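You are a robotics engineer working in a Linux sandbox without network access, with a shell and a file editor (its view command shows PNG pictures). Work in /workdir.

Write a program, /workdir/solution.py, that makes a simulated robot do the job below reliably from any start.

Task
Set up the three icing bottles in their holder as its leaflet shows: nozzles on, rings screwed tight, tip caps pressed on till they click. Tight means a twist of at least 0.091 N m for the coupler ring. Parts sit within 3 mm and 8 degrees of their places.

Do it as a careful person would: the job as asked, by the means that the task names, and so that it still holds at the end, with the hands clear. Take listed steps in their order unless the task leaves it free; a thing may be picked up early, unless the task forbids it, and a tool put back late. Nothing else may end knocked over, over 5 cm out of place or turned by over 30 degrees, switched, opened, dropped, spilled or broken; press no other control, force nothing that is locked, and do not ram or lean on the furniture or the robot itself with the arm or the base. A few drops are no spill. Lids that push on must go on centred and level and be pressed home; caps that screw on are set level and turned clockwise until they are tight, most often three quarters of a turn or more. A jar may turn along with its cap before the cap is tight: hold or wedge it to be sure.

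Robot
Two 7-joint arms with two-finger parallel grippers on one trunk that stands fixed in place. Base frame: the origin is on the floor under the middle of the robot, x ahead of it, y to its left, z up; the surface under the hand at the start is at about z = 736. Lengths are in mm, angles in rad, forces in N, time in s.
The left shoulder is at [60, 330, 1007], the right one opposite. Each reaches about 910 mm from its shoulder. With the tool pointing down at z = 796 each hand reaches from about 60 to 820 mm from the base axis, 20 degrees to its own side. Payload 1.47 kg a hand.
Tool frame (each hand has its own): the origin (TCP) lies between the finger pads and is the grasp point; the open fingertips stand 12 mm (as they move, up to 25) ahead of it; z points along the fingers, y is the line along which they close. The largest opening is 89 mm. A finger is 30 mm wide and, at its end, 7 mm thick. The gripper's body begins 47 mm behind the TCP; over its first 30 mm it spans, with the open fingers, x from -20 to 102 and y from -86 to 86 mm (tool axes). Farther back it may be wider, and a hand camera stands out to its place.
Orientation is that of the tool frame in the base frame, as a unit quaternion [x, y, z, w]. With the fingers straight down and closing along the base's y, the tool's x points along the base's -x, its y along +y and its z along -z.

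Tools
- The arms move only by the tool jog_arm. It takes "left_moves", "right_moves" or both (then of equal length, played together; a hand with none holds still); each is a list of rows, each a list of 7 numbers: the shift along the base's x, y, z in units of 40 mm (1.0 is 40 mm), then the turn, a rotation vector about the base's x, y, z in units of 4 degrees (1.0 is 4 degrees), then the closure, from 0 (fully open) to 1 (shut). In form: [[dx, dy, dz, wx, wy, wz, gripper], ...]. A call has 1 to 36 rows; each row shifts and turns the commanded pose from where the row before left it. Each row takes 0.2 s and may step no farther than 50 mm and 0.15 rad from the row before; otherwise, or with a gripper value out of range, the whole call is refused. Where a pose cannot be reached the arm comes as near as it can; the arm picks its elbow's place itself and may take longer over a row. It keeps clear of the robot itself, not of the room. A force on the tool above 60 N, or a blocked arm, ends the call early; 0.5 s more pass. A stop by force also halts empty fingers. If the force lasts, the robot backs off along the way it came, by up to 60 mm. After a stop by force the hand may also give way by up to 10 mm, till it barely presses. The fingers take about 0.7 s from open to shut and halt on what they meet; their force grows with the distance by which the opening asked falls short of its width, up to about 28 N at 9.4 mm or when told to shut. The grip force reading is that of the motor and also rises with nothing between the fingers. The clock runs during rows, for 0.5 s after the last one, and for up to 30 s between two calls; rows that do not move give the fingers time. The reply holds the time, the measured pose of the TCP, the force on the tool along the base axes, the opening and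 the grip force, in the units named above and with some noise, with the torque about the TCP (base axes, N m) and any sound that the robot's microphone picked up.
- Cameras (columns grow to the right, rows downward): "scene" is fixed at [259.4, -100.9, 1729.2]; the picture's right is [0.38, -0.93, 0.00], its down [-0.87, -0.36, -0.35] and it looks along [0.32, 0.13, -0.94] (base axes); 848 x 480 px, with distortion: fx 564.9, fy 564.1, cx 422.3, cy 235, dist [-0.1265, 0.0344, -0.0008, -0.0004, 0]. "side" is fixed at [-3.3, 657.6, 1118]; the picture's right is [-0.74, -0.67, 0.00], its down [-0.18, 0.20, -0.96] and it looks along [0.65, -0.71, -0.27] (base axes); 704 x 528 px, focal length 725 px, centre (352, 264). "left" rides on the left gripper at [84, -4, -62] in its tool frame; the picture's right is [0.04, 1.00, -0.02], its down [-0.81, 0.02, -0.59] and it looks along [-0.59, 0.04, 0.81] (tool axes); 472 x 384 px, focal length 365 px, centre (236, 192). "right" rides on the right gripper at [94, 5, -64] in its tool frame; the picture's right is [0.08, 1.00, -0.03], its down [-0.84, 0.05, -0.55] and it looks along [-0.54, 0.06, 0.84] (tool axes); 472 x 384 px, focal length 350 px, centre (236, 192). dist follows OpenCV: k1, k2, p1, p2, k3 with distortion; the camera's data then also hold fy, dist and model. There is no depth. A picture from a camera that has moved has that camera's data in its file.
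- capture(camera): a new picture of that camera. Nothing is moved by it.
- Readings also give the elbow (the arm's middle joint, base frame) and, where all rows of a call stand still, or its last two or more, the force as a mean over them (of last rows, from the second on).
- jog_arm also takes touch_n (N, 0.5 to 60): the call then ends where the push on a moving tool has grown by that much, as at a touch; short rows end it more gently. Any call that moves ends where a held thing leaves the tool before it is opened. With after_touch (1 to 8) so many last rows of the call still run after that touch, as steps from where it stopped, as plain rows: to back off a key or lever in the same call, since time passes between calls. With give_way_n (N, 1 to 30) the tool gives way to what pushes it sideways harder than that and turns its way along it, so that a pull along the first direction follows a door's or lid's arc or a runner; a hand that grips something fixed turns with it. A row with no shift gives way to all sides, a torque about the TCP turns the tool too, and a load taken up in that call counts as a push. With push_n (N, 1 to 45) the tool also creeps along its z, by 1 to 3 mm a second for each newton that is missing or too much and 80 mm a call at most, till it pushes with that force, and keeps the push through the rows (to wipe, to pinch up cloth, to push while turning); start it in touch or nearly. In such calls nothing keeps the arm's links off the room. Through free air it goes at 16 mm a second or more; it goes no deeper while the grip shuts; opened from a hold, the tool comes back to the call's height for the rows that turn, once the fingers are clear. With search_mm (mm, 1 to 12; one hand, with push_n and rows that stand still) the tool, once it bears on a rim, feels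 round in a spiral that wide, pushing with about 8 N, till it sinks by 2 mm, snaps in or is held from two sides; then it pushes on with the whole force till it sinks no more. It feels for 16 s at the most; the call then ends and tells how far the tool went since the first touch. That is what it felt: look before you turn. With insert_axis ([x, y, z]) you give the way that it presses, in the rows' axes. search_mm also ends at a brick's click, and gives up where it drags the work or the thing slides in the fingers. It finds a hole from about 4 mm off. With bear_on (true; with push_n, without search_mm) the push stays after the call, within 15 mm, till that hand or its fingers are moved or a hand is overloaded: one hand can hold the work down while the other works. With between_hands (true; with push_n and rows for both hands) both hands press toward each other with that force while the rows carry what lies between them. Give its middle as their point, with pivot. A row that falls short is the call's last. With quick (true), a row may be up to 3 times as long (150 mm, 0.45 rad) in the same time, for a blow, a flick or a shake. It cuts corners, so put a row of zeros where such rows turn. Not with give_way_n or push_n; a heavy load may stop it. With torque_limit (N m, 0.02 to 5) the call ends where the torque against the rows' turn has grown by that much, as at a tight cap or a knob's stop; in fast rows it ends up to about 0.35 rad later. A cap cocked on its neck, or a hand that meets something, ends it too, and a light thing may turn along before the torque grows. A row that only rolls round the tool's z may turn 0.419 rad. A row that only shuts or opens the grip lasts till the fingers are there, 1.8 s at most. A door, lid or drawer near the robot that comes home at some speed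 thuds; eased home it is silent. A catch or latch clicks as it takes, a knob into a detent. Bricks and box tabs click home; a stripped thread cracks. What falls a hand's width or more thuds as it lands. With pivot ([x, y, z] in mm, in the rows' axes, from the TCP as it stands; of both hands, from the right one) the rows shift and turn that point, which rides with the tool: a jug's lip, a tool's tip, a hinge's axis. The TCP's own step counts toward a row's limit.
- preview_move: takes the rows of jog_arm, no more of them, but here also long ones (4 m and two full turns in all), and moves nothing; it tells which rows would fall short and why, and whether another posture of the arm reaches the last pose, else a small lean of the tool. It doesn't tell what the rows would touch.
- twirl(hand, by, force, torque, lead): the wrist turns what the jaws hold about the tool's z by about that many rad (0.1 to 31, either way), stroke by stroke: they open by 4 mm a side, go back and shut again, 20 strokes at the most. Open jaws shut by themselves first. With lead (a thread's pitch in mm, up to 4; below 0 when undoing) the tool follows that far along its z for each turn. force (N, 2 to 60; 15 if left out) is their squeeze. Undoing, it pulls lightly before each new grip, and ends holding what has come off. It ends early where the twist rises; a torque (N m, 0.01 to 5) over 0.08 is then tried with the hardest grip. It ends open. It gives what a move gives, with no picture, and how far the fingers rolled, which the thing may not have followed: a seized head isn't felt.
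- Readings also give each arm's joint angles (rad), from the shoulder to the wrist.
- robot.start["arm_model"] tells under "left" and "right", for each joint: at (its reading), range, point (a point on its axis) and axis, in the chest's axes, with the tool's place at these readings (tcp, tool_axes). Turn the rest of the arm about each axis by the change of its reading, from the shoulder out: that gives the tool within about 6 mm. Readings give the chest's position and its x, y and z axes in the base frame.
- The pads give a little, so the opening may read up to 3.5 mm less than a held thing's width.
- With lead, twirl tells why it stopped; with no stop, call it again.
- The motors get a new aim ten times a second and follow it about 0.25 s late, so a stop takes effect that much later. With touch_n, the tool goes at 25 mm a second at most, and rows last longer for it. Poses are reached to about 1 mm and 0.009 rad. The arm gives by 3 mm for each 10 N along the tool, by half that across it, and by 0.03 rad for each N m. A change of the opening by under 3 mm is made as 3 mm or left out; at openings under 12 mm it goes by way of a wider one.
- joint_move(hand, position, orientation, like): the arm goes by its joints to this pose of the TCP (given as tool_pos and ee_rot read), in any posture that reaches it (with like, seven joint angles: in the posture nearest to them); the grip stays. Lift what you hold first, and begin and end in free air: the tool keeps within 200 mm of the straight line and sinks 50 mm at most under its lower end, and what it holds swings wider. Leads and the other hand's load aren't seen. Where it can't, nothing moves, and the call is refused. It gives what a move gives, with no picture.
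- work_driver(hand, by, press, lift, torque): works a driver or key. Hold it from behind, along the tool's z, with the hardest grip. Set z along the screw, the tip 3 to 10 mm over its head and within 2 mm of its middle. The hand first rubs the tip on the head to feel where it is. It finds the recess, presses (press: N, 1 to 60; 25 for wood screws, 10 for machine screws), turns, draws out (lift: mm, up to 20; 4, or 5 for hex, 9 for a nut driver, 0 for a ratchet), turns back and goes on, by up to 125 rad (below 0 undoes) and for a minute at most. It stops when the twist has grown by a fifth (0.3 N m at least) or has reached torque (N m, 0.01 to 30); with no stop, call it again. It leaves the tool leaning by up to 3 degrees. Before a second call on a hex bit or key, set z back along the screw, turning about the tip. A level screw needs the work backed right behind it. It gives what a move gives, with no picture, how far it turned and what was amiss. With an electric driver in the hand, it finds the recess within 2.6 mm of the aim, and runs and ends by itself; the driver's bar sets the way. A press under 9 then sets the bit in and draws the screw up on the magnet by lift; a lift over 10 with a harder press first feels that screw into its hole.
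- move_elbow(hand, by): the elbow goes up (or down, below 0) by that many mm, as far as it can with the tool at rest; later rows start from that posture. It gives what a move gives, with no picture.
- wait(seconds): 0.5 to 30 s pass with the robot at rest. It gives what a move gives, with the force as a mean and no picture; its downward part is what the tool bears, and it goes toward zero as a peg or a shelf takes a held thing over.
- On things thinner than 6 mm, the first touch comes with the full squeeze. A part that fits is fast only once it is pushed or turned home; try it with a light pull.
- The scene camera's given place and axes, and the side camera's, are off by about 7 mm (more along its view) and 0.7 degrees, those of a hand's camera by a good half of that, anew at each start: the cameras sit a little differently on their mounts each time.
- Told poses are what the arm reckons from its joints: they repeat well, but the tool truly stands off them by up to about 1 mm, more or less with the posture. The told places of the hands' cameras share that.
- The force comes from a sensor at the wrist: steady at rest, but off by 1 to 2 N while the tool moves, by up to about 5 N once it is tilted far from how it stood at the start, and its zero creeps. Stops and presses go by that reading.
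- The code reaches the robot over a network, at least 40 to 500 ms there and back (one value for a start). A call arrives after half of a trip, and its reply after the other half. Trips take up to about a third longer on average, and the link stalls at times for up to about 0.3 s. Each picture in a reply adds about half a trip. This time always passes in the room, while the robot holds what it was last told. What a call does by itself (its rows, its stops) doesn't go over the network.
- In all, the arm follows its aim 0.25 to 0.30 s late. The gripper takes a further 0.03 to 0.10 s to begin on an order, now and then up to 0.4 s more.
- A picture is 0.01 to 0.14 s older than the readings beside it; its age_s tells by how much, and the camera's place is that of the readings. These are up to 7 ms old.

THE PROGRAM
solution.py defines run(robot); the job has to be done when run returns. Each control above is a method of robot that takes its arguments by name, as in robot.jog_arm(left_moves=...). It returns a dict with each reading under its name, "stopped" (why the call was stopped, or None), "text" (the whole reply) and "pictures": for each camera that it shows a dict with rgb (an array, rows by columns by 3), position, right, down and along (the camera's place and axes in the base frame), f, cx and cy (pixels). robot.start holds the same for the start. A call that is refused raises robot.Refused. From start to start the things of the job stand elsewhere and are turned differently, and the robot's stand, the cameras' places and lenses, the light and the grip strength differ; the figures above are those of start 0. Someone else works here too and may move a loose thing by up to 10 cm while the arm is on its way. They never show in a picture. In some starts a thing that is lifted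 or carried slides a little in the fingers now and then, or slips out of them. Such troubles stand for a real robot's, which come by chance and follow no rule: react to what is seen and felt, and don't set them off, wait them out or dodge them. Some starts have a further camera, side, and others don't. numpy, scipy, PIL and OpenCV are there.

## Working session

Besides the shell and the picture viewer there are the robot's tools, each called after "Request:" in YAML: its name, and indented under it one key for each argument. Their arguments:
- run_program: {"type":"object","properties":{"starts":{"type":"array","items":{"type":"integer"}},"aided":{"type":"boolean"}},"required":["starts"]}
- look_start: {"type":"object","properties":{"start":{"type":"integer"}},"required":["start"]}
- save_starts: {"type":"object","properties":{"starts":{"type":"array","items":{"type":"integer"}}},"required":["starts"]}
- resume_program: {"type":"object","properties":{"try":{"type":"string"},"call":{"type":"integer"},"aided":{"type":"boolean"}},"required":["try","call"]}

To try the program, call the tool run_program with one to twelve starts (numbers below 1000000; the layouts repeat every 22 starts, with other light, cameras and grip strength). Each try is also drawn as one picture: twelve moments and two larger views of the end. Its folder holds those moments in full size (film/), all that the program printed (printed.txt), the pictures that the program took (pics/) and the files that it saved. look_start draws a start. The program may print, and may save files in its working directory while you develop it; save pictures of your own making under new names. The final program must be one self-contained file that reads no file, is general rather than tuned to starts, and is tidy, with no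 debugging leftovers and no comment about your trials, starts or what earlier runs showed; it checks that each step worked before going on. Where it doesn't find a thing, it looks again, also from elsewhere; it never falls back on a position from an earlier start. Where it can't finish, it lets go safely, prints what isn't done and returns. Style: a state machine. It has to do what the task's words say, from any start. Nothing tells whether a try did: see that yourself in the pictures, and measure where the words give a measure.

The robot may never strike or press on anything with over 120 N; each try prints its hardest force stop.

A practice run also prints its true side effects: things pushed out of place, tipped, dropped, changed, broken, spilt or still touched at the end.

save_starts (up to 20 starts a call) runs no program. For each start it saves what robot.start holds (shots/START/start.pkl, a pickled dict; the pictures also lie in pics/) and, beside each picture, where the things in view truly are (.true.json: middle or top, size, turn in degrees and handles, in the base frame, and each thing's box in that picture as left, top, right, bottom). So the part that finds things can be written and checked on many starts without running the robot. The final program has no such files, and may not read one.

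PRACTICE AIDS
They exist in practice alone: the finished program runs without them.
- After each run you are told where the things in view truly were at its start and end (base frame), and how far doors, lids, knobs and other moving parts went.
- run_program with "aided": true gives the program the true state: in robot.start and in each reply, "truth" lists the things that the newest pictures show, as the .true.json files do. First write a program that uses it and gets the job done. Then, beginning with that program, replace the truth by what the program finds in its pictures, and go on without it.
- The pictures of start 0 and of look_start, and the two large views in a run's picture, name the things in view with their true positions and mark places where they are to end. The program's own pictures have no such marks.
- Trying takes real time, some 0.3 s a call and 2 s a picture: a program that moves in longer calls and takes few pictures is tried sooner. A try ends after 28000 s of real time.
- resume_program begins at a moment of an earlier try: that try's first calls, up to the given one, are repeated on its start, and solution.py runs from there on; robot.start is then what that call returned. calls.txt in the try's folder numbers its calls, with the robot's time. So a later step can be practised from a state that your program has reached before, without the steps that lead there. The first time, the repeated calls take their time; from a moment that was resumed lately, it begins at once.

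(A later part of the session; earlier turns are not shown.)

View /workdir/runs/030_start73/film.png

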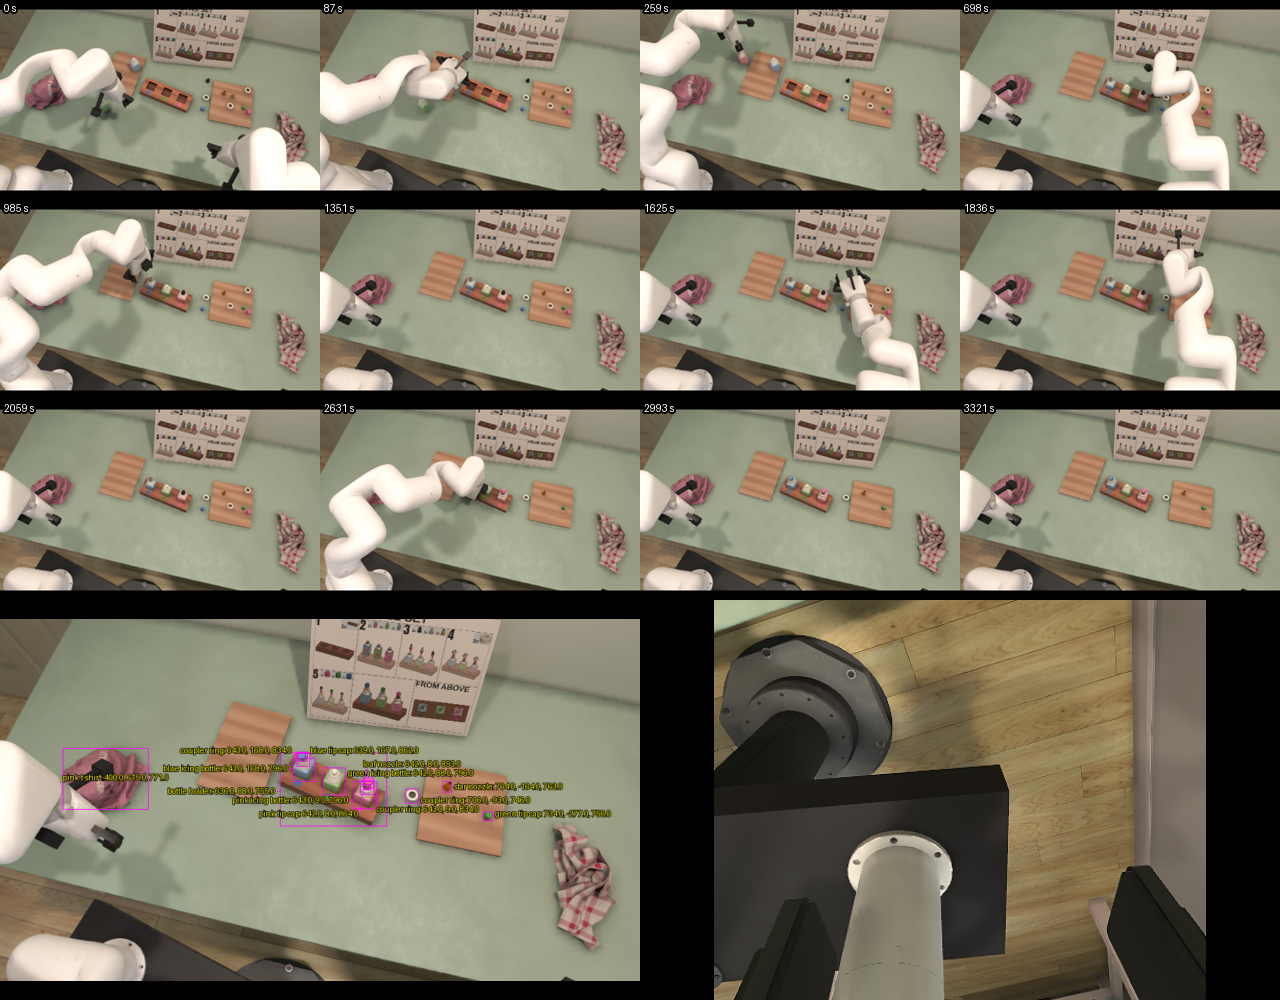

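```bash
cd /workdir; sed -n 520,1130p solution.py
```

```text
        rates = across * (self.focal / (depth * norm(across @ pose[:3, :2], axis=1) + 1e-9))[:, None]
        return points, rates, np.sign((rates @ frame[:3, :3] * solid.darkening[index]).sum(1))

    def outermost(self, thing, points):
        """Which edge points have nothing of the thing behind them."""
        return ~thing.hides(2 * points - self.eye, self.eye)

    def measure(self, thing, reach, blockers):
        """The visible lines, with how many pixels off each point an edge lies and how sure that edge is."""
        points, rates, darker = self.lines(thing, blockers)
        if not len(points):
            return points, rates, darker, np.zeros(0), np.zeros(0)
        across = unit(rates @ self.pose[:3, :2])[:, None]
        offsets = np.arange(-np.ceil(reach) - 1, np.ceil(reach) + 1.5)
        slopes = sample(self.slopes, self.project(points)[:, None] + across * offsets[:, None])
        step = slopes[..., :3] * across[..., :1] + slopes[..., 3:] * across[..., 1:]
        strength = norm(step, axis=2)
        sure = self.certainty(strength) * np.clip(6 * (strength / (norm(slopes, axis=2) + 1e-6)) ** 2 - 4.2, 0, 1)
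        sure *= step.sum(2) * darker[:, None] <= 0
        before, here, after = strength[:, :-2], strength[:, 1:-1], strength[:, 2:]
        sure = sure[:, 1:-1] * ((here > before) & (here >= after))
        off = offsets[1:-1] + np.clip((after - before) / np.maximum(4 * here - 2 * (before + after), 1e-6), -0.5, 0.5)
        best = np.arange(len(points)), (sure * np.sqrt(here) * np.exp(-(off / reach) ** 2)).argmax(1)
        return points, rates, darker, off[best], sure[best]

    def agreement(self, thing, blockers):
        """For each visible line point: how well it lies on an edge, and whether it is of a hollow or outermost."""
        points, rates, darker, off, sure = self.measure(thing, 2, self.screens + list(blockers))
        closeness = np.exp(-0.5 * off ** 2 / (0.8 ** 2 + (0.3 * norm(rates, axis=1)) ** 2))
        return sure * closeness, darker != 0, self.outermost(thing, points)


def tint(rgb):
    """Brightness, redness and blueness, on a scale on which a colour cast is a plain offset."""
    logs = np.log(np.maximum(rgb, 0) + 8)
    return np.stack([logs.mean(-1), logs[..., 0] - logs[..., 1], logs[..., 2] - logs[..., 1]], axis=-1)


def sample(image, pixels):
    """The picture's values at fractional pixels."""
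    count = pixels.size // 2
    rows = np.zeros((count // 256 + 1, 256, 2), np.float32)
    rows.ravel()[:pixels.size] = pixels.ravel()
    values = cv2.remap(image, rows, None, cv2.INTER_LINEAR, borderMode=cv2.BORDER_REPLICATE)
    return values.reshape(rows.size // 2, -1)[:count].reshape(pixels.shape[:-1] + image.shape[2:])


def scan(thing, views, shifts, samples=70):
    """How well the pictures' edges agree with the thing, for each of many small shifts."""
    total = np.zeros(len(shifts))
    for view in views:
        points, rates, _ = view.lines(thing, view.screens)
        if len(points) < 20:
            continue
        some = np.linspace(0, len(points) - 1, samples).astype(int)
        direction = np.round(bearing((rates[some] @ view.pose[:3, :2]).T) / 180 * DIRECTIONS).astype(int) % DIRECTIONS
        _, rows, columns = view.edges.shape
        index = np.round(view.project(points[some]) + BORDER).astype(int) @ [1, columns] + direction * rows * columns
        moves = np.round(view.project(thing.middle + shifts) - view.project(thing.middle))
        moves = np.clip(moves, -BORDER, BORDER).astype(int) @ [1, columns]
        total += view.edges.ravel()[moves[:, None] + index].mean(1)
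    return total / 255 / len(views)


def freedom(place=(0, 0, 0), angle=(0, 0, 0), axes=np.eye(3), growth=(), mount=(0, 0)):
    """The ways in which a fit may change a thing's pose and size and the camera's mount, each by its likely amount."""
    ways = np.zeros((12 + len(growth), 15))
    ways[:3, :3], ways[3:6, 3:6] = (axes * place).T, (axes * angle).T
    ways[6:12, 9:] = np.diag(np.repeat(mount, 3))
    ways[12:, 6:9] = np.reshape(growth, (-1, 3))
    return ways[ways.any(1)]


def fit(thing, views, ways, reaches=(4, 3, 2, 1.5), blockers=()):
    """The thing, changed in the given ways until its lines lie on the pictures' edges."""
    amounts = np.zeros(len(ways))
    calibrating = ways[:, 9:].any()
    for reach in reaches:
        rows, errors, weights = [], [], []
        for view in views:
            bodies = [(thing, view.screens + list(blockers))]
            if calibrating and view.tool is not None:
                bodies += [(finger, []) for finger in fingers(FINGER, view.tool, view.opening)]
            for body, others in bodies:
                points, rates, _, off, sure = view.measure(body, reach, others)
                axes, camera = body.pose[:3, :3], view.pose[:3, :3]
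                own = np.hstack([rates, np.radians(np.cross(points - body.middle, rates)),
                                 (rates @ axes) * ((points - body.foot) @ axes)])
                mount = np.hstack([rates @ camera, np.radians(np.cross(points - view.eye, rates)) @ camera])
                rows.append(np.hstack([own * (body is thing), -mount]) @ ways.T)
                errors.append(off)
                weights.append(sure)
        rows, errors, weights = np.vstack(rows), np.concatenate(errors), np.concatenate(weights)
        change = np.zeros(len(ways))
        for spread in reach * np.array([1, 0.5, 0.3, 0.3]):
            trusted = rows.T * weights / (1 + ((errors - rows @ change) / spread) ** 2) ** 2 / reach ** 2
            change = np.linalg.solve(trusted @ rows + np.eye(len(ways)), trusted @ errors - amounts)
        amounts += change
        step = change @ ways
        thing = replace(thing, pose=moved(thing.pose, step[:6], thing.middle), size=thing.size * (1 + step[6:9]))
        if calibrating:
            views[0].camera.mount = views[0].camera.mount @ shift(*step[9:12]) @ turn(*step[12:])
    return thing


def support(thing, views, blockers=(), hidden=0.5):
    """The share of the thing's outline and hollows that lies on edges. What is hidden counts so much against it."""
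    found = wanted = 0
    for view in views:
        points, _, darker = view.lines(thing)
        wanted += hidden * ((darker != 0) | view.outermost(thing, points)).sum()
        agreement, hollow, outer = view.agreement(thing, blockers)
        wanted += (1 - hidden) * (hollow | outer).sum()
        found += agreement[hollow | outer].sum()
    return found / max(wanted, 1)


def evidence(thing, views, blockers):
    """Like the support, but fair between poses that show more or fewer inner lines."""
    agreement, _, outer = np.hstack([view.agreement(thing, blockers) for view in views])
    return (agreement - 0.3 * (1 - outer)).sum() / max(outer.sum(), 1)


# ---------------------------------------------------------------------------------------------
# Finding things
# ---------------------------------------------------------------------------------------------

USUAL_TABLE = 736.0


def peaks(points, scores, apart, count, least):
    """The numbers of the best points that lie apart from each other."""
    scores, chosen = scores.copy(), []
    while len(chosen) < count and scores.max(initial=least) > least:
        chosen.append(scores.argmax())
        scores[norm(points[:, :2] - points[chosen[-1], :2], axis=1) < apart] = least
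    return chosen


class TableMap:
    """A picture of the whole table, redrawn on a grid that lies on it."""
    CELL = 4
    LOW, HIGH = (160, -860), (1080, 860)

    def __init__(self, view, height):
        self.view, self.height = view, height
        self.shape = tuple(np.subtract(self.HIGH, self.LOW) // self.CELL + 1)
        self.points = lattice(self.LOW + (height,), self.HIGH + (height,), self.CELL)
        seen = view.shows(self.points)
        within_reach = self.points[seen & (abs(self.points[:, 0] - 600) < 250)]
        view.camera.table = np.median(tint(view.colours(within_reach)), axis=0)
        tints = cv2.GaussianBlur(view.tints(self.points).reshape(*self.shape, 3), (0, 0), 0.7).reshape(-1, 3)
        self.redness = tints[:, 1]
        self.bare = seen & (norm(tints[:, 1:] - [-0.02, 0], axis=1) < 0.11)
        hull = cv2.convexHull(cv2.findNonZero(self.grid(self.regions(self.opened(self.bare, 12))[0])))
        self.top = seen & (cv2.fillConvexPoly(np.zeros(self.shape, np.uint8), hull, 1).ravel() > 0)
        self.wood = self.top & (WOOD_SHADE.misfit(tints) < 9) & ~self.bare

    def grid(self, mask):
        return mask.reshape(self.shape).astype(np.uint8)

    def depth(self, mask):
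        """How far inside the mask each point lies."""
        return cv2.distanceTransform(self.grid(mask), cv2.DIST_L2, 5).ravel().astype(float) * self.CELL

    def grown(self, mask, by):
        return self.depth(~mask) <= by

    def opened(self, mask, radius):
        return self.grown(self.depth(mask) > radius, radius)

    def regions(self, mask, area=0):
        """The connected regions of at least this area, the largest first."""
        _, labels, stats, _ = cv2.connectedComponentsWithStats(self.grid(mask))
        areas = stats[1:, cv2.CC_STAT_AREA] * self.CELL ** 2
        return [labels.ravel() == k + 1 for k in np.argsort(-areas) if areas[k] >= area]

    def behind(self, things):
        return np.any([thing.hides(self.points, self.view.eye) for thing in things], axis=0)

    def cells(self, points):
        """The numbers of the grid points at which the picture shows these points."""
        eye = self.view.eye
        on_table = eye + (points - eye) * (self.height - eye[2]) / (points[..., 2:] - eye[2])
        index = np.round((on_table[..., :2] - self.LOW) / self.CELL).astype(int)
        return np.ravel_multi_index((index[..., 0], index[..., 1]), self.shape, mode="clip")

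    def find_holder(self, before=None):
        """Looks for the holder anywhere, or near where it stood before."""
        covered = self.depth(~self.opened(self.bare, 12)) > 22
        centres = self.points[covered & self.grown(self.wood, 45 if before else 30)]
        yaws, sizes = range(0, 360, 4), (0.94, 1.01)
        if before:
            centres = centres[norm(centres - before.foot, axis=1) < 180]
            yaws, sizes = bearing(before.pose[:, 0]) + np.arange(-88, 89, 2), before.size[:1]
        tiles = np.floor(centres[:, :2] / 150) @ [100, 1]
        found = []
        for tile in np.unique(tiles):
            pixels = self.view.project(centres[tiles == tile])
            places = self.view.onto(pixels, self.height + DOTS[0, 2]) - UP * DOTS[0, 2]
            for yaw, size in itertools.product(yaws, sizes):
                guess = Thing(HOLDER, shift(*places.mean(0)) @ turn(z=yaw), np.full(3, size))
                scores = scan(guess, [self.view], places - guess.foot)
                found.append((scores.max(), guess.at(shift(*places[scores.argmax()]) @ turn(z=yaw))))
        return best_fit(found, [self.view], freedom((9, 9, 0), (0, 0, 4), growth=[[0.04] * 3]), count=10)

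    def find_leaflet(self):
        """Looks for a sheet whose lower edge and sides are less green than the bare table next to them."""
        def step(inside, outside):
            inside, outside = self.cells(inside), self.cells(outside)
            return np.clip((self.redness[inside] - self.redness[outside]) / 0.06, 0, 1) * (self.redness[outside] < 0.08)

        rim = self.points[self.top & (step(self.points + [8, 0, 0], self.points - [8, 0, 0]) == 1)]
        edges = [(lattice([-200, 0, 0], [200, 0, 0], 20), [0, -13, 0])]
        edges += [(lattice([210 * side, 10, 0], [210 * side, 40, 0], 10), [9 * side, 0, 0]) for side in (-1, 1)]
        found = []
        for yaw in range(-130, -49, 2):
            sheet = turn(z=yaw) @ SHEET
            strips = [[rim[:, None] + apply(sheet, strip) for strip in (edge - out, edge + out)] for edge, out in edges]
            scores = np.prod([step(*pair).mean(1) + 0.2 for pair in strips], axis=0)
            found += [(scores[k], Thing(PAPER, shift(*rim[k]) @ turn(z=yaw))) for k in peaks(rim, scores, 50, 1, 0)]
        return best_fit(found, [self.view], freedom((9, 9, 0), (0, 0, 3)), count=3, reaches=(9, 6, 4, 2))

    def find_boards(self, known):
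        boards = []
        for region in self.regions(self.opened(self.wood & ~self.grown(self.behind(known), 6), 6), 12000):
            guesses = []
            for yaw in range(0, 90, 2):
                low, high = np.percentile(apply(turn(z=-yaw), self.points[region]), (2, 98), axis=0)
                size = np.append((high - low)[:2] / 190, 1)
                guesses.append((-size.prod(), Thing(BOARD, turn(z=yaw) @ shift(*(low + high) / 2), size)))
            score, board = best_fit(guesses, [self.view], BOARD_WAYS, 4, (7, 5, 3, 2), known)
            if score > 0.35:
                boards.append(board)
        return boards


BOARD_WAYS = freedom((6, 6, 0), (0, 0, 3), growth=[[0.04, 0, 0], [0, 0.04, 0]])
BLUR = freedom(growth=[[0.02, 0.02, 0], [0, 0, 0.01]])  # a thing may look a little larger or smaller than it is


def best_fit(guesses, views, ways, count, reaches=(4, 3, 2, 1.5), blockers=(), hidden=0.5):
    """Fits the best of the (score, thing) guesses. Gives the support of the best result, and that result."""
    likeliest = sorted(guesses, key=lambda pair: -pair[0])[:count]
    fitted = [fit(thing, views, ways, reaches, blockers) for _, thing in likeliest]
    results = [(support(thing, views, blockers, hidden), thing) for thing in fitted]
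    return max(results, key=lambda pair: pair[0], default=(0, None))


def track(thing, views, ways, blockers=(), reach=10):
    """Finds a thing that stands about as expected, but may have been shifted sideways."""
    shifts, reaches = lattice([-reach, -reach, 0], [reach, reach, 0], 1), (7, 5, 3, 2, 1.5)
    scores = scan(thing, views, shifts)
    guesses = [(scores[k], thing.at(shift(*shifts[k]) @ thing.pose)) for k in peaks(shifts, scores, 2.5, 2, 0)]
    stayed = best_fit([(0, thing)], views, np.vstack([0.3 * ways, BLUR]), 1, reaches, blockers, hidden=0.15)
    shifted = best_fit(guesses, views, np.vstack([ways, BLUR]), 2, reaches, blockers, hidden=0.15)
    found = shifted[1] if shifted[0] > 1.15 * stayed[0] else stayed[1]
    return support(found, views, blockers, hidden=0.02), thing.at(found.pose)


def fit_camera(guess, views):
    """Learns how a hand's camera sits, from the fingers and the holder in its pictures. Gives the holder."""
    camera, results = views[0].camera, []
    ways = freedom((20, 20, 20), (0, 0, 5), growth=[[0.05] * 3], mount=(5, 0.5))
    for along in (0, -8, 8, -16, 16):
        camera.mount = shift(z=along)
        holder = fit(guess, views, ways, (30, 20, 14, 9, 6, 4, 3, 2, 1.5, 1.5))
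        sure = [view.measure(finger, 2, [])[-1]
                for view in views for finger in fingers(FINGER, view.tool, view.opening)]
        results.append((np.concatenate(sure + [[0]]).mean() + support(holder, views), holder, camera.mount))
< truncated lines 271-352 >
...lls."""
        across, ahead, _ = apply(inv(self.leaflet.pose), self.chart.points).T
        return (abs(across) < WALLS[:, 0].max() - margin) & (ahead < WALLS[:, 1].max() - margin)

    def is_open(self, points):
        """Which points lie over the table, away from its edges and from unknown things."""
        return self.open_ground[self.chart.cells(points)]

    def take_in(self, chart):
        self.chart = chart
        self.boards = chart.find_boards([self.holder, self.leaflet] + chart.view.screens)
        self.note_clutter()

    def fit_boards(self, views):
        self.boards = [fit(board, views, BOARD_WAYS, (7, 5, 3, 2), self.blockers([])) for board in self.boards]

    def note_clutter(self):
        """Takes everything large and unknown in the overview for a mound. A small mound may yet be a bottle."""
        chart = self.chart
        known = chart.grown(chart.behind(self.things() + chart.view.screens), 8)
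        unknown = chart.opened(chart.top & ~chart.opened(chart.bare, 8) & ~known, 28)
        heights = np.minimum(25 + 1.5 * chart.depth(unknown), 120)
        self.clutter = (chart.points + np.outer(heights, UP))[chart.grown(unknown, 12)][::5]
        self.open_ground = (chart.depth(chart.top) > 40) & self.within_walls(60)
        for mound in chart.regions(unknown, 7000):
            self.open_ground &= ~chart.grown(mound, 24)

    def move_holder(self, holder, stacked):
        """Notes a new pose of the holder; the parts in it go along."""
        for part in stacked:
            part.pose = holder.pose @ inv(self.holder.pose) @ part.pose
        self.holder.pose = holder.pose

    def ground(self, points):
        """The height of the top on which a part at each point would rest."""
        heights = np.full(len(points), self.table)
        for thing in self.boards + [self.holder]:
            over = (abs(apply(inv(thing.frame), points)) < thing.solid.corners.max(0))[:, :2].all(1)
            heights[over] = thing.corners[:, 2].max()
        local = apply(inv(self.holder.frame), points)[:, None, :2]
        heights[(abs(local - SOCKETS[:, :2]) < 18).all(2).any(1)] = self.table + SOCKETS[0, 2] * self.scale
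        return heights

    def gaps_at(self, point):
        """The numbers of the gaps between two sockets over which this point lies."""
        along, across, _ = apply(inv(self.holder.frame), point)
        return {gap for gap in GAPS if abs(along - SOCKETS[gap:gap + 2, 0].mean()) < 22 and abs(across) < 44}

    def settled(self, part, views):
        """The part, shifted along the line of sight onto the top on which it nearly rests."""
        tops = np.append(self.ground(part.middle[None]), [self.table, self.table + BOARD_HEIGHT])
        gaps = part.corners[:, 2].min() - tops
        gap, sight = gaps[np.argmin(abs(gaps) + [0, 3, 3])], sum(unit(part.middle - view.eye) for view in views)
        return part.at(shift(*(gap.clip(-0.8, 0.8) - gap) * sight / sight[2]) @ part.pose) if abs(gap) < 5.5 else part

    def likely_places(self, part, views, centre, radius, anywhere=False):
        """Free places at which the pictures show something of the part's colour and size, mainly on open ground."""
        places = lattice(centre - [radius, radius, 0], centre + [radius, radius, 0], 5)
        places[:, 2] = self.ground(places)
        taken = np.vstack([apply(self.holder.frame, DOTS)] + [other.middle for other in self.located(but=[part])])
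        places = places[norm(places[:, None, :2] - taken[:, :2], axis=2).min(1) > 16]
        points = places + UP * 0.6 * part.solid.middle[2]
        is_open = self.is_open(places)
        scores = np.where(is_open, 1, 0.1)
        for view in views:
            share = view.share(part.kind.shades[part.colour])
            likeness = share * np.sqrt(view.roundness + 0.02) if part.kind.square else (share + 0.2) * view.roundness
            shown = view.shows(points, view.screens + self.blockers([part]), margin=8)
            scores *= (sample(likeness, view.project(points)) * shown) ** (1 / len(views))
        chosen = peaks(places, scores, part.solid.radius, 6, max(0.002, 0.15 * scores.max()))
        if anywhere:
            chosen += [k for k in peaks(places, scores * ~is_open, 30, 15, 0.0005) if k not in chosen]
        return places[chosen]

    def examine(self, part, views, place, attitudes):
        """The part in the pose near this place that best matches the pictures, with its support."""
        reach = 0.45 * part.solid.radius + 8
        shifts = lattice([-reach, -reach, 0], [reach, reach, 0], 2 if part.kind.square else 1.4)
        around = lathe([(part.solid.radius, 0)], 12) + place
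        heights = {self.table, self.table + BOARD_HEIGHT, place[2], *self.ground(around)}
        shifts = np.vstack([shifts + UP * (height - place[2]) for height in heights])
        others = self.blockers([part])
        results = []
        for tilt, roll in attitudes:
            guesses = []
            for yaw in range(0, 360 if tilt % 180 else 90 if part.kind.square else 1, 10):
                guess = part.resting(place, turn(z=yaw) @ turn(y=tilt) @ turn(z=roll))
                scores = scan(guess, views, shifts)
                guesses += [(scores[k], guess.at(shift(*shifts[k]) @ guess.pose))
                            for k in peaks(shifts, scores, 3, 2, 0.2)]
            score, level = best_fit(guesses, views, freedom((3, 3, 3), (1, 1, 6)), 3, blockers=others)
            if score < 0.25:
                continue
            results.append((0, level))
            if tilt == 90:
                results.append((0, fit(level.turned(UP * 180), views, freedom((3, 3, 3), (1, 1, 6)), blockers=others)))
            if score < 0.8:
                leaning = [(0, level.turned(lean)) for lean in lathe([(14, 0)], 4)]
                ways = freedom((4, 4, 4), (12, 12, 12))
                results.append((0.07, best_fit(leaning, views, ways, 4, (5, 4, 3, 2, 1.5), others)[1]))
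        if not results:
            return 0, None
        merits = [(evidence(thing, views, others) - odds, thing) for odds, thing in results]
        merit, best = max(merits, key=lambda pair: pair[0])
        rival = max((other for other, thing in merits if angle_between(thing.axis, best.axis) > 45), default=0)
        return support(best, views, others), replace(best, doubtful=best.tilt > 5 or rival > merit - 0.12)

    def colour_misfits(self, part, views, others):
        """For each colour of the part's kind, how badly it agrees with the pictures."""
        points = apply(part.frame, part.solid.skins[0])
        tints = []
        for view in views:
            shown = points[view.shows(points, view.screens + others + [part])]
            if len(shown):
                tints.append(np.median(view.tints(0.85 * shown + 0.15 * shown.mean(0)), axis=0))
        return {colour: shade.misfit(np.mean(tints, axis=0)) if tints else np.inf
                for colour, shade in part.kind.shades.items()}

    def search(self, part, views, places, thorough):
        """Looks for the part at these places, and notes its pose if it is there.

        A thorough search asks for less, tries odd attitudes too, and rules out the colours of parts found elsewhere.
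        """
        elsewhere = {other.colour for other in self.located(but=[part]) if thorough and other.kind is part.kind}
        colours = set(part.kind.shades) - elsewhere
        best = least = 0.46 * part.clarity if thorough else 0.5
        for place in places:
            score, found = self.examine(part, views, place, part.kind.attitudes(thorough))
            if score > best and all(view.shows(found.corners, view.screens).mean() > 0.8 for view in views):
                others = self.located(but=[part])
                misfits = self.colour_misfits(found, views, others)
                free = all(distance(found.middle, other.middle) > 0.45 * other.kind.width + 6 for other in others)
                credible = score > 0.6 or sum(distance(found.middle, phantom) < 20 for phantom in part.phantoms) < 2
                if free and credible and misfits[part.colour] <= min([14] + [misfits[colour] for colour in colours]):
                    best, part.pose = score, self.settled(found, views).pose
                    part.doubtful = found.doubtful or score < 0.58
            if best > 0.7:
                break
        return best > least


# Where the leaflet's picture of the finished set draws the parts of its first column, in mm from the middle of
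# the sheet's lower edge, how far on its other columns lie, and the tints of its inks against the paper's.
DRAWINGS = {CAP_KIND: (-62, 115, 0), NOZZLE_KIND: (-62, 106.2, 0), BOTTLE_KIND: (-65, 75.5, 0),
            HOLDER: (-68.5, 62.8, 0)}
COLUMNS = np.outer(range(3), (40.1, -6.8, 0))
BRIGHT_INKS = {"pink": (-0.65, 0.7, 0.3), "blue": (-0.85, -0.35, 0.4), "green": (-1.0, -0.6, -0.5)}
INKS = {CAP_KIND: BRIGHT_INKS, HOLDER: BRIGHT_INKS,
        BOTTLE_KIND: {"pink": (-0.65, 0.35, 0.1), "blue": (-0.65, -0.2, 0.2), "green": (-0.7, -0.25, -0.25)},
        NOZZLE_KIND: {"gold": (-0.75, 0.25, -0.55), "silver": (-0.5, 0.0, 0.0), "black": (-1.4, 0.0, 0.0)}}


def read_leaflet(leaflet, view):
    """The colours that the leaflet gives the dots and each kind of part, column by column, or None if it is unclear."""
    sheet, shifts = leaflet.pose @ SHEET, lattice([-18, -18, 0], [18, 18, 0], 0.75)
    paper = np.median(tint(view.colours(apply(sheet, lattice([-80, 105, 0], [45, 140, 0], 3)))), axis=0)
    misfits, orders = {}, {}
    for subject, spot in DRAWINGS.items():
        tints = tint(view.colours(apply(sheet, shifts[:, None] + spot + COLUMNS))) - paper
        orders[subject] = list(itertools.permutations(INKS[subject]))
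        printed = np.array([[INKS[subject][colour] for colour in order] for order in orders[subject]])
        misfits[subject] = (((tints[:, None] - printed) / (0.3, 0.2, 0.2)) ** 2).sum((2, 3))
    best = np.argmin(sum(misfit.min(1) for misfit in misfits.values()))
    ranked = np.sort([misfit[best] for misfit in misfits.values()], axis=1)
    if (ranked[:, 1] < 2 * ranked[:, 0]).any():
        return None
    return {subject: orders[subject][misfit[best].argmin()] for subject, misfit in misfits.items()}


def dot_colours(holder, views):
    tints = np.median([view.tints(apply(holder.frame, DOTS)) for view in views], axis=0)
    shades = CAP_KIND.shades
    return min(itertools.permutations(shades), key=lambda order: sum(shades[c].misfit(t) for c, t in zip(order, tints)))


# ---------------------------------------------------------------------------------------------
# The arms
# ---------------------------------------------------------------------------------------------

class Chain:
    """The joints of one arm. Works on many postures at once."""

    def __init__(self, model, chest):
        self.rest = np.array(model["at"])
        self.low, self.high = np.array(model["range"]).T
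        self.axes = unit(model["axis"]) @ chest[:3, :3].T
        self.points = apply(chest, model["point"])
        self.shoulder = self.points[0]
        tool = shift(*model["tcp"])
        tool[:3, :3] = Rotation.from_matrix(np.array(model["tool_axes"]).T).as_matrix()
        self.tool = chest @ tool
        self.cross = np.array([np.cross(np.eye(3), axis) for axis in self.axes])

    def forward(self, joints):
        """The tool poses, and the axis of each joint with a point on it."""
        angles = (joints - self.rest)[:, :, None, None]
        links = np.tile(np.eye(4), (len(joints), 7, 1, 1))
        links[..., :3, :3] += np.sin(angles) * self.cross + (1 - np.cos(angles)) * (self.cross @ self.cross)
        links[..., :3, 3] = self.points - (links[..., :3, :3] @ self.points[..., None])[..., 0]
        for k in range(1, 7):
            links[:, k] = links[:, k - 1] @ links[:, k]
        axes = (links[..., :3, :3] @ self.axes[..., None])[..., 0]
        points = (links[..., :3, :3] @ self.points[..., None])[..., 0] + links[..., :3, 3]
        return links[:, 6] @ self.tool, axes, points

    def follow(self, joints, goals, rounds=3, elbow_fixed=False):
        """The nearby postures that reach the goals, and by how many mm they still miss them."""
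        lever = 200.0
        for left in range(rounds, -1, -1):
            tools, axes, points = self.forward(joints)
            spin = Rotation.from_matrix(goals[:, :3, :3] @ tools[:, :3, :3].transpose(0, 2, 1)).as_rotvec()
            error = np.hstack([goals[:, :3, 3] - tools[:, :3, 3], spin * lever])
            miss = norm(error, axis=1)
            if not left:
                return joints, miss
            jacobian = np.dstack([np.cross(axes, tools[:, None, :3, 3] - points), axes * lever])
            if elbow_fixed:
                jacobian[:, 2] = 0
            normal = jacobian.transpose(0, 2, 1) @ jacobian + np.eye(6) * (20 + 0.05 * miss ** 2)[:, None, None]
            step = (jacobian @ np.linalg.solve(normal, error[..., None]))[..., 0]
            joints = joints + step / np.maximum(1, np.abs(step).max(1, keepdims=True) / 0.4)

    def solve(self, goals, wrist=1.2):
        """The postures with the elbow up that reach the goals, and by how many mm they miss them."""
        joints = np.tile([0, 0.5, 0, 1.8, 0, wrist, 0], (len(goals), 1))
        wrists = goals[:, :3, 3] - 200 * goals[:, :3, 2] - self.shoulder
        joints[:, 0] = np.radians(bearing(wrists.T)) * self.axes[0, 2]
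        tools, axes, _ = self.forward(joints)
        rest = tools[:, :3, :3].transpose(0, 2, 1) @ goals[:, :3, :3]
        roll = np.arctan2(rest[:, 1, 0] - rest[:, 0, 1], rest[:, 0, 0] + rest[:, 1, 1])
        joints[:, 6] = roll * (axes[:, 6] * tools[:, :3, 2]).sum(1)
        joints, miss = self.follow(joints, goals, 16, elbow_fixed=True)
        joints[:, ::2] = wrap(joints[:, ::2], 2 * np.pi)
        flipped, wound = abs(joints[:, 4]) > np.pi / 2, abs(joints[:, 6]) > self.high[6] - 0.15
        if wound.any():  # an elbow that stands a little aside gives the last joint room
            joints[wound, 2] = -0.6 * np.sign(joints[wound, 6])
            joints[wound], miss[wound] = self.follow(joints[wound], goals[wound], 8, elbow_fixed=True)
        if wrist > 0 and flipped.any():
            joints[flipped], miss[flipped] = self.solve(goals[flipped], -wrist)
        return joints, miss

    def strain(self, joints, miss):
        """How awkward the postures are. Near a limit or a stretched elbow it is infinite."""
        spare = np.minimum(joints - self.low, self.high - joints).min(1)
        elbow, wrist = joints[:, 3], abs(joints[:, 5])
        cost = 2 * joints[:, 6] ** 2 + 2 * joints[:, 4] ** 2
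        cost += 160 * np.maximum(1.05 - elbow, 0) ** 2 + 20 * np.maximum(0.3 - wrist, 0)
        return np.where((miss < 1) & (spare > 0.08) & (elbow > 0.65) & (abs(joints[:, 2]) < 1), cost, np.inf)


WIDEST = 89.0
STILL = np.zeros(6)


class Setback(Exception):
    """A step did not work."""


class NoView(Setback):
    """A place can't be looked at."""
```

```bash
cd /workdir; sed -n 790,872p solution.py; cat dev/replay.py; cat dev/pics.py
```

```text
    _, holder, camera.mount = max(results, key=lambda result: result[0])
    return holder


def find_load(load, before, view):
    """Finds a held part again by the edges that it showed before. Gives their match, and its pose in tool axes."""
    part, to_tool = load.at(before.tool @ load.pose), inv(before.tool)
    surface = np.vstack([part.surface[before.shows(part.surface, [part])], before.lines(part)[0]])
    edges = np.argwhere(before.edges[:, BORDER:-BORDER, BORDER:-BORDER] > 235)
    rays = unit(before.rays(edges[:, :0:-1]))
    nearest = surface[cKDTree(unit(surface - before.eye)).query(rays)[1]]
    points = before.eye + rays * norm(nearest - before.eye, axis=1, keepdims=True)
    own = part.swollen(1).hides(points + 150 * rays, before.eye)
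    own &= before.shows(points + 150 * rays, [finger.swollen(0.7) for finger in before.screens[:2]])
    ways = freedom((0.6, 0.4, 0), (0.7, 1.5, 0.7), view.tool[:3, :3])
    if own.sum() < 15:  # it lay in deep shadow, so only its known shape can be looked for
        score, found = track(load.at(view.tool @ load.pose), [view], ways, reach=1)
        return score - 0.3, load.at(inv(view.tool) @ found.pose)
    some = np.flatnonzero(own)[::own.sum() // 150 + 1]
    shifts, down = lattice([-15, 0, -15], [15, 0, 21], 0.75), -view.tool[2, :3]
    lengths = norm(shifts - 0.7 * np.outer(np.maximum(shifts @ down, 0), down), axis=1)  # sliding down counts least
    options = []
    for angle in range(-36, 37, 2):
        turned = moved(np.eye(4), np.array([0, 0, 0, 0, angle, 0]), np.array([0, 0, 18]))
        pixels = view.project(apply(view.tool, apply(turned @ to_tool, points[some]) + shifts[:, None]))
        columns, rows = np.clip(np.round(pixels).astype(int) + BORDER, 0, np.subtract(view.edges.shape[:0:-1], 1)).T
        odds = 0.012 * lengths + 0.004 * abs(angle)
        scores = view.edges[edges[some, :1], rows, columns].mean(0) / 255 - odds - 0.07 * (odds > 0)
        options.append((scores.max(), shift(*shifts[scores.argmax()]) @ turned))
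    score, slide = max(options, key=lambda option: option[0])
    found = fit(load.at(view.tool @ slide @ load.pose), [view], np.vstack([ways, BLUR]), (6, 4, 3, 2))
    return score, load.at(inv(view.tool) @ found.pose)


class World:
    """What is known of the table and of the things on it. A part whose place is unknown has no pose."""

    def __init__(self, holder, leaflet):
        self.holder, self.leaflet = holder, leaflet
        self.boards, self.parts = [], []
        self.chart = self.clutter = self.open_ground = None

    @property
    def table(self):
        return self.holder.foot[2]

    @property
    def scale(self):
        return self.holder.size[0]

    def located(self, but=()):
        return [part for part in self.parts if part.pose is not None and part not in but]

    def things(self, but=()):
        return [thing for thing in [self.holder, self.leaflet] + self.boards if thing not in but] + self.located(but)

    def blockers(self, but):
        return [thing.swollen(1.5) for thing in self.things(but + self.boards)]

    def hidden_shares(self, part, eyes):
        """How much of the part other things hide, as seen from each of these places."""
        points = part.corners[::5]
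        others = [thing for thing in self.things([part] + self.boards)
                  if distance(thing.middle, part.middle) < thing.solid.radius + 90]
        return np.array([np.mean(sum(thing.hides(points, eye) for thing in others) > 0) for eye in eyes])

    def obstacles(self, but=()):
        """Points on all that a hand must keep clear of."""
        walls = apply(self.leaflet.pose, WALLS)
        return np.vstack([thing.surface for thing in self.things(but)] + [self.clutter, walls])

    def free_places(self, shoulder, but):
        """A few places on the bare table that are far from everything, some nearer to the shoulder and some farther."""
        chart = self.chart
        places = chart.points[(chart.depth(chart.top) > 110) & self.within_walls(250)][::7]
        rooms = cKDTree(self.obstacles(but)[:, :2]).query(places[:, :2])[0]
        scores = np.where(rooms > 50, np.minimum(rooms, 110), -99) - 0.05 * abs(places[:, 1] - 0.5 * shoulder[1])
        reaches = norm((places - shoulder)[:, :2], axis=1)
        return [places[k] for reach in (430, 580) for k in peaks(places, scores - 0.3 * abs(reaches - reach), 70, 3, 0)]

    def within_walls(self, margin):
        """Which points of the chart lie at least so far from the walls."""
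        across, ahead, _ = apply(inv(self.leaflet.pose), self.chart.points).T
"""python3 replay.py RUN [own]: replays a recorded try with the current source (or its own solution.py)."""
import pickle,sys,glob,types,cv2,numpy as np
class End(BaseException): pass
def folder(run): return glob.glob(f'/workdir/runs/{run}')[0]
def records(run):
    f=open(folder(run)+'/replies.pkl','rb'); out=[]
    while True:
        try: out.append(pickle.load(f))
        except Exception: return out
def unpack(r):
    if isinstance(r,dict):
        r=dict(r); r['pictures']={c:dict(p,rgb=cv2.imdecode(p['rgb'],1)) for c,p in r.get('pictures',{}).items()}
    return r
class Robot:
    class Refused(Exception): pass
    def __init__(s,run,until=10**9): s.R=records(run); s.start=unpack(s.R[0][2]); s.k=0; s.until=until
    def __getattr__(s,name):
        def call(**a):
            s.k+=1
            if s.k>=len(s.R) or s.k>s.until: raise End('end of record')
            n,b,r=s.R[s.k]
            if n!=name or set(a)!=set(b): raise End(f'diverged at {s.k}: {name} {list(a)} vs {n} {list(b)}')
            if isinstance(r,str): raise s.Refused(r)
            return unpack(r)
        return call
def module(run=None):
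    src=open(folder(run)+'/solution.py').read() if run else open('/workdir/dev/sol.py').read()+open('/workdir/dev/debug.py').read()
    open('/tmp/rsol.py','w').write(src); m=types.ModuleType('sol'); sys.modules['sol']=m
    exec(compile(src,'/tmp/rsol.py','exec'),m.__dict__); return m
def replay(run,until=10**9,own=False,quiet=False):
    import io,contextlib
    m=module(run if own else None); r=Robot(run,until)
    try:
        with contextlib.redirect_stdout(io.StringIO() if quiet else sys.stdout): m.run(r,save=False)
    except End as e:
        print(e); tb=e.__traceback__; m.frames={}
        while tb: m.frames[tb.tb_frame.f_code.co_name]=tb.tb_frame.f_locals; tb=tb.tb_next
    return m
if __name__=='__main__': replay(sys.argv[1],own=len(sys.argv)>2)
"""pics.py RUN n n n: tiles the pictures of these calls"""
from replay import *; from common import *
R=records(sys.argv[1]); ims=[]
ok=[r for r in R if not isinstance(r[2],str)]
for n in map(int,sys.argv[2:]):
    r=unpack(ok[n][2])
    for c,p in r['pictures'].items():
        im=p['rgb'].copy(); cv2.putText(im,f'{n} {c}',(4,16),0,.5,(255,255,0),1); ims.append(im)
save('a.png',tile(ims,3))
```

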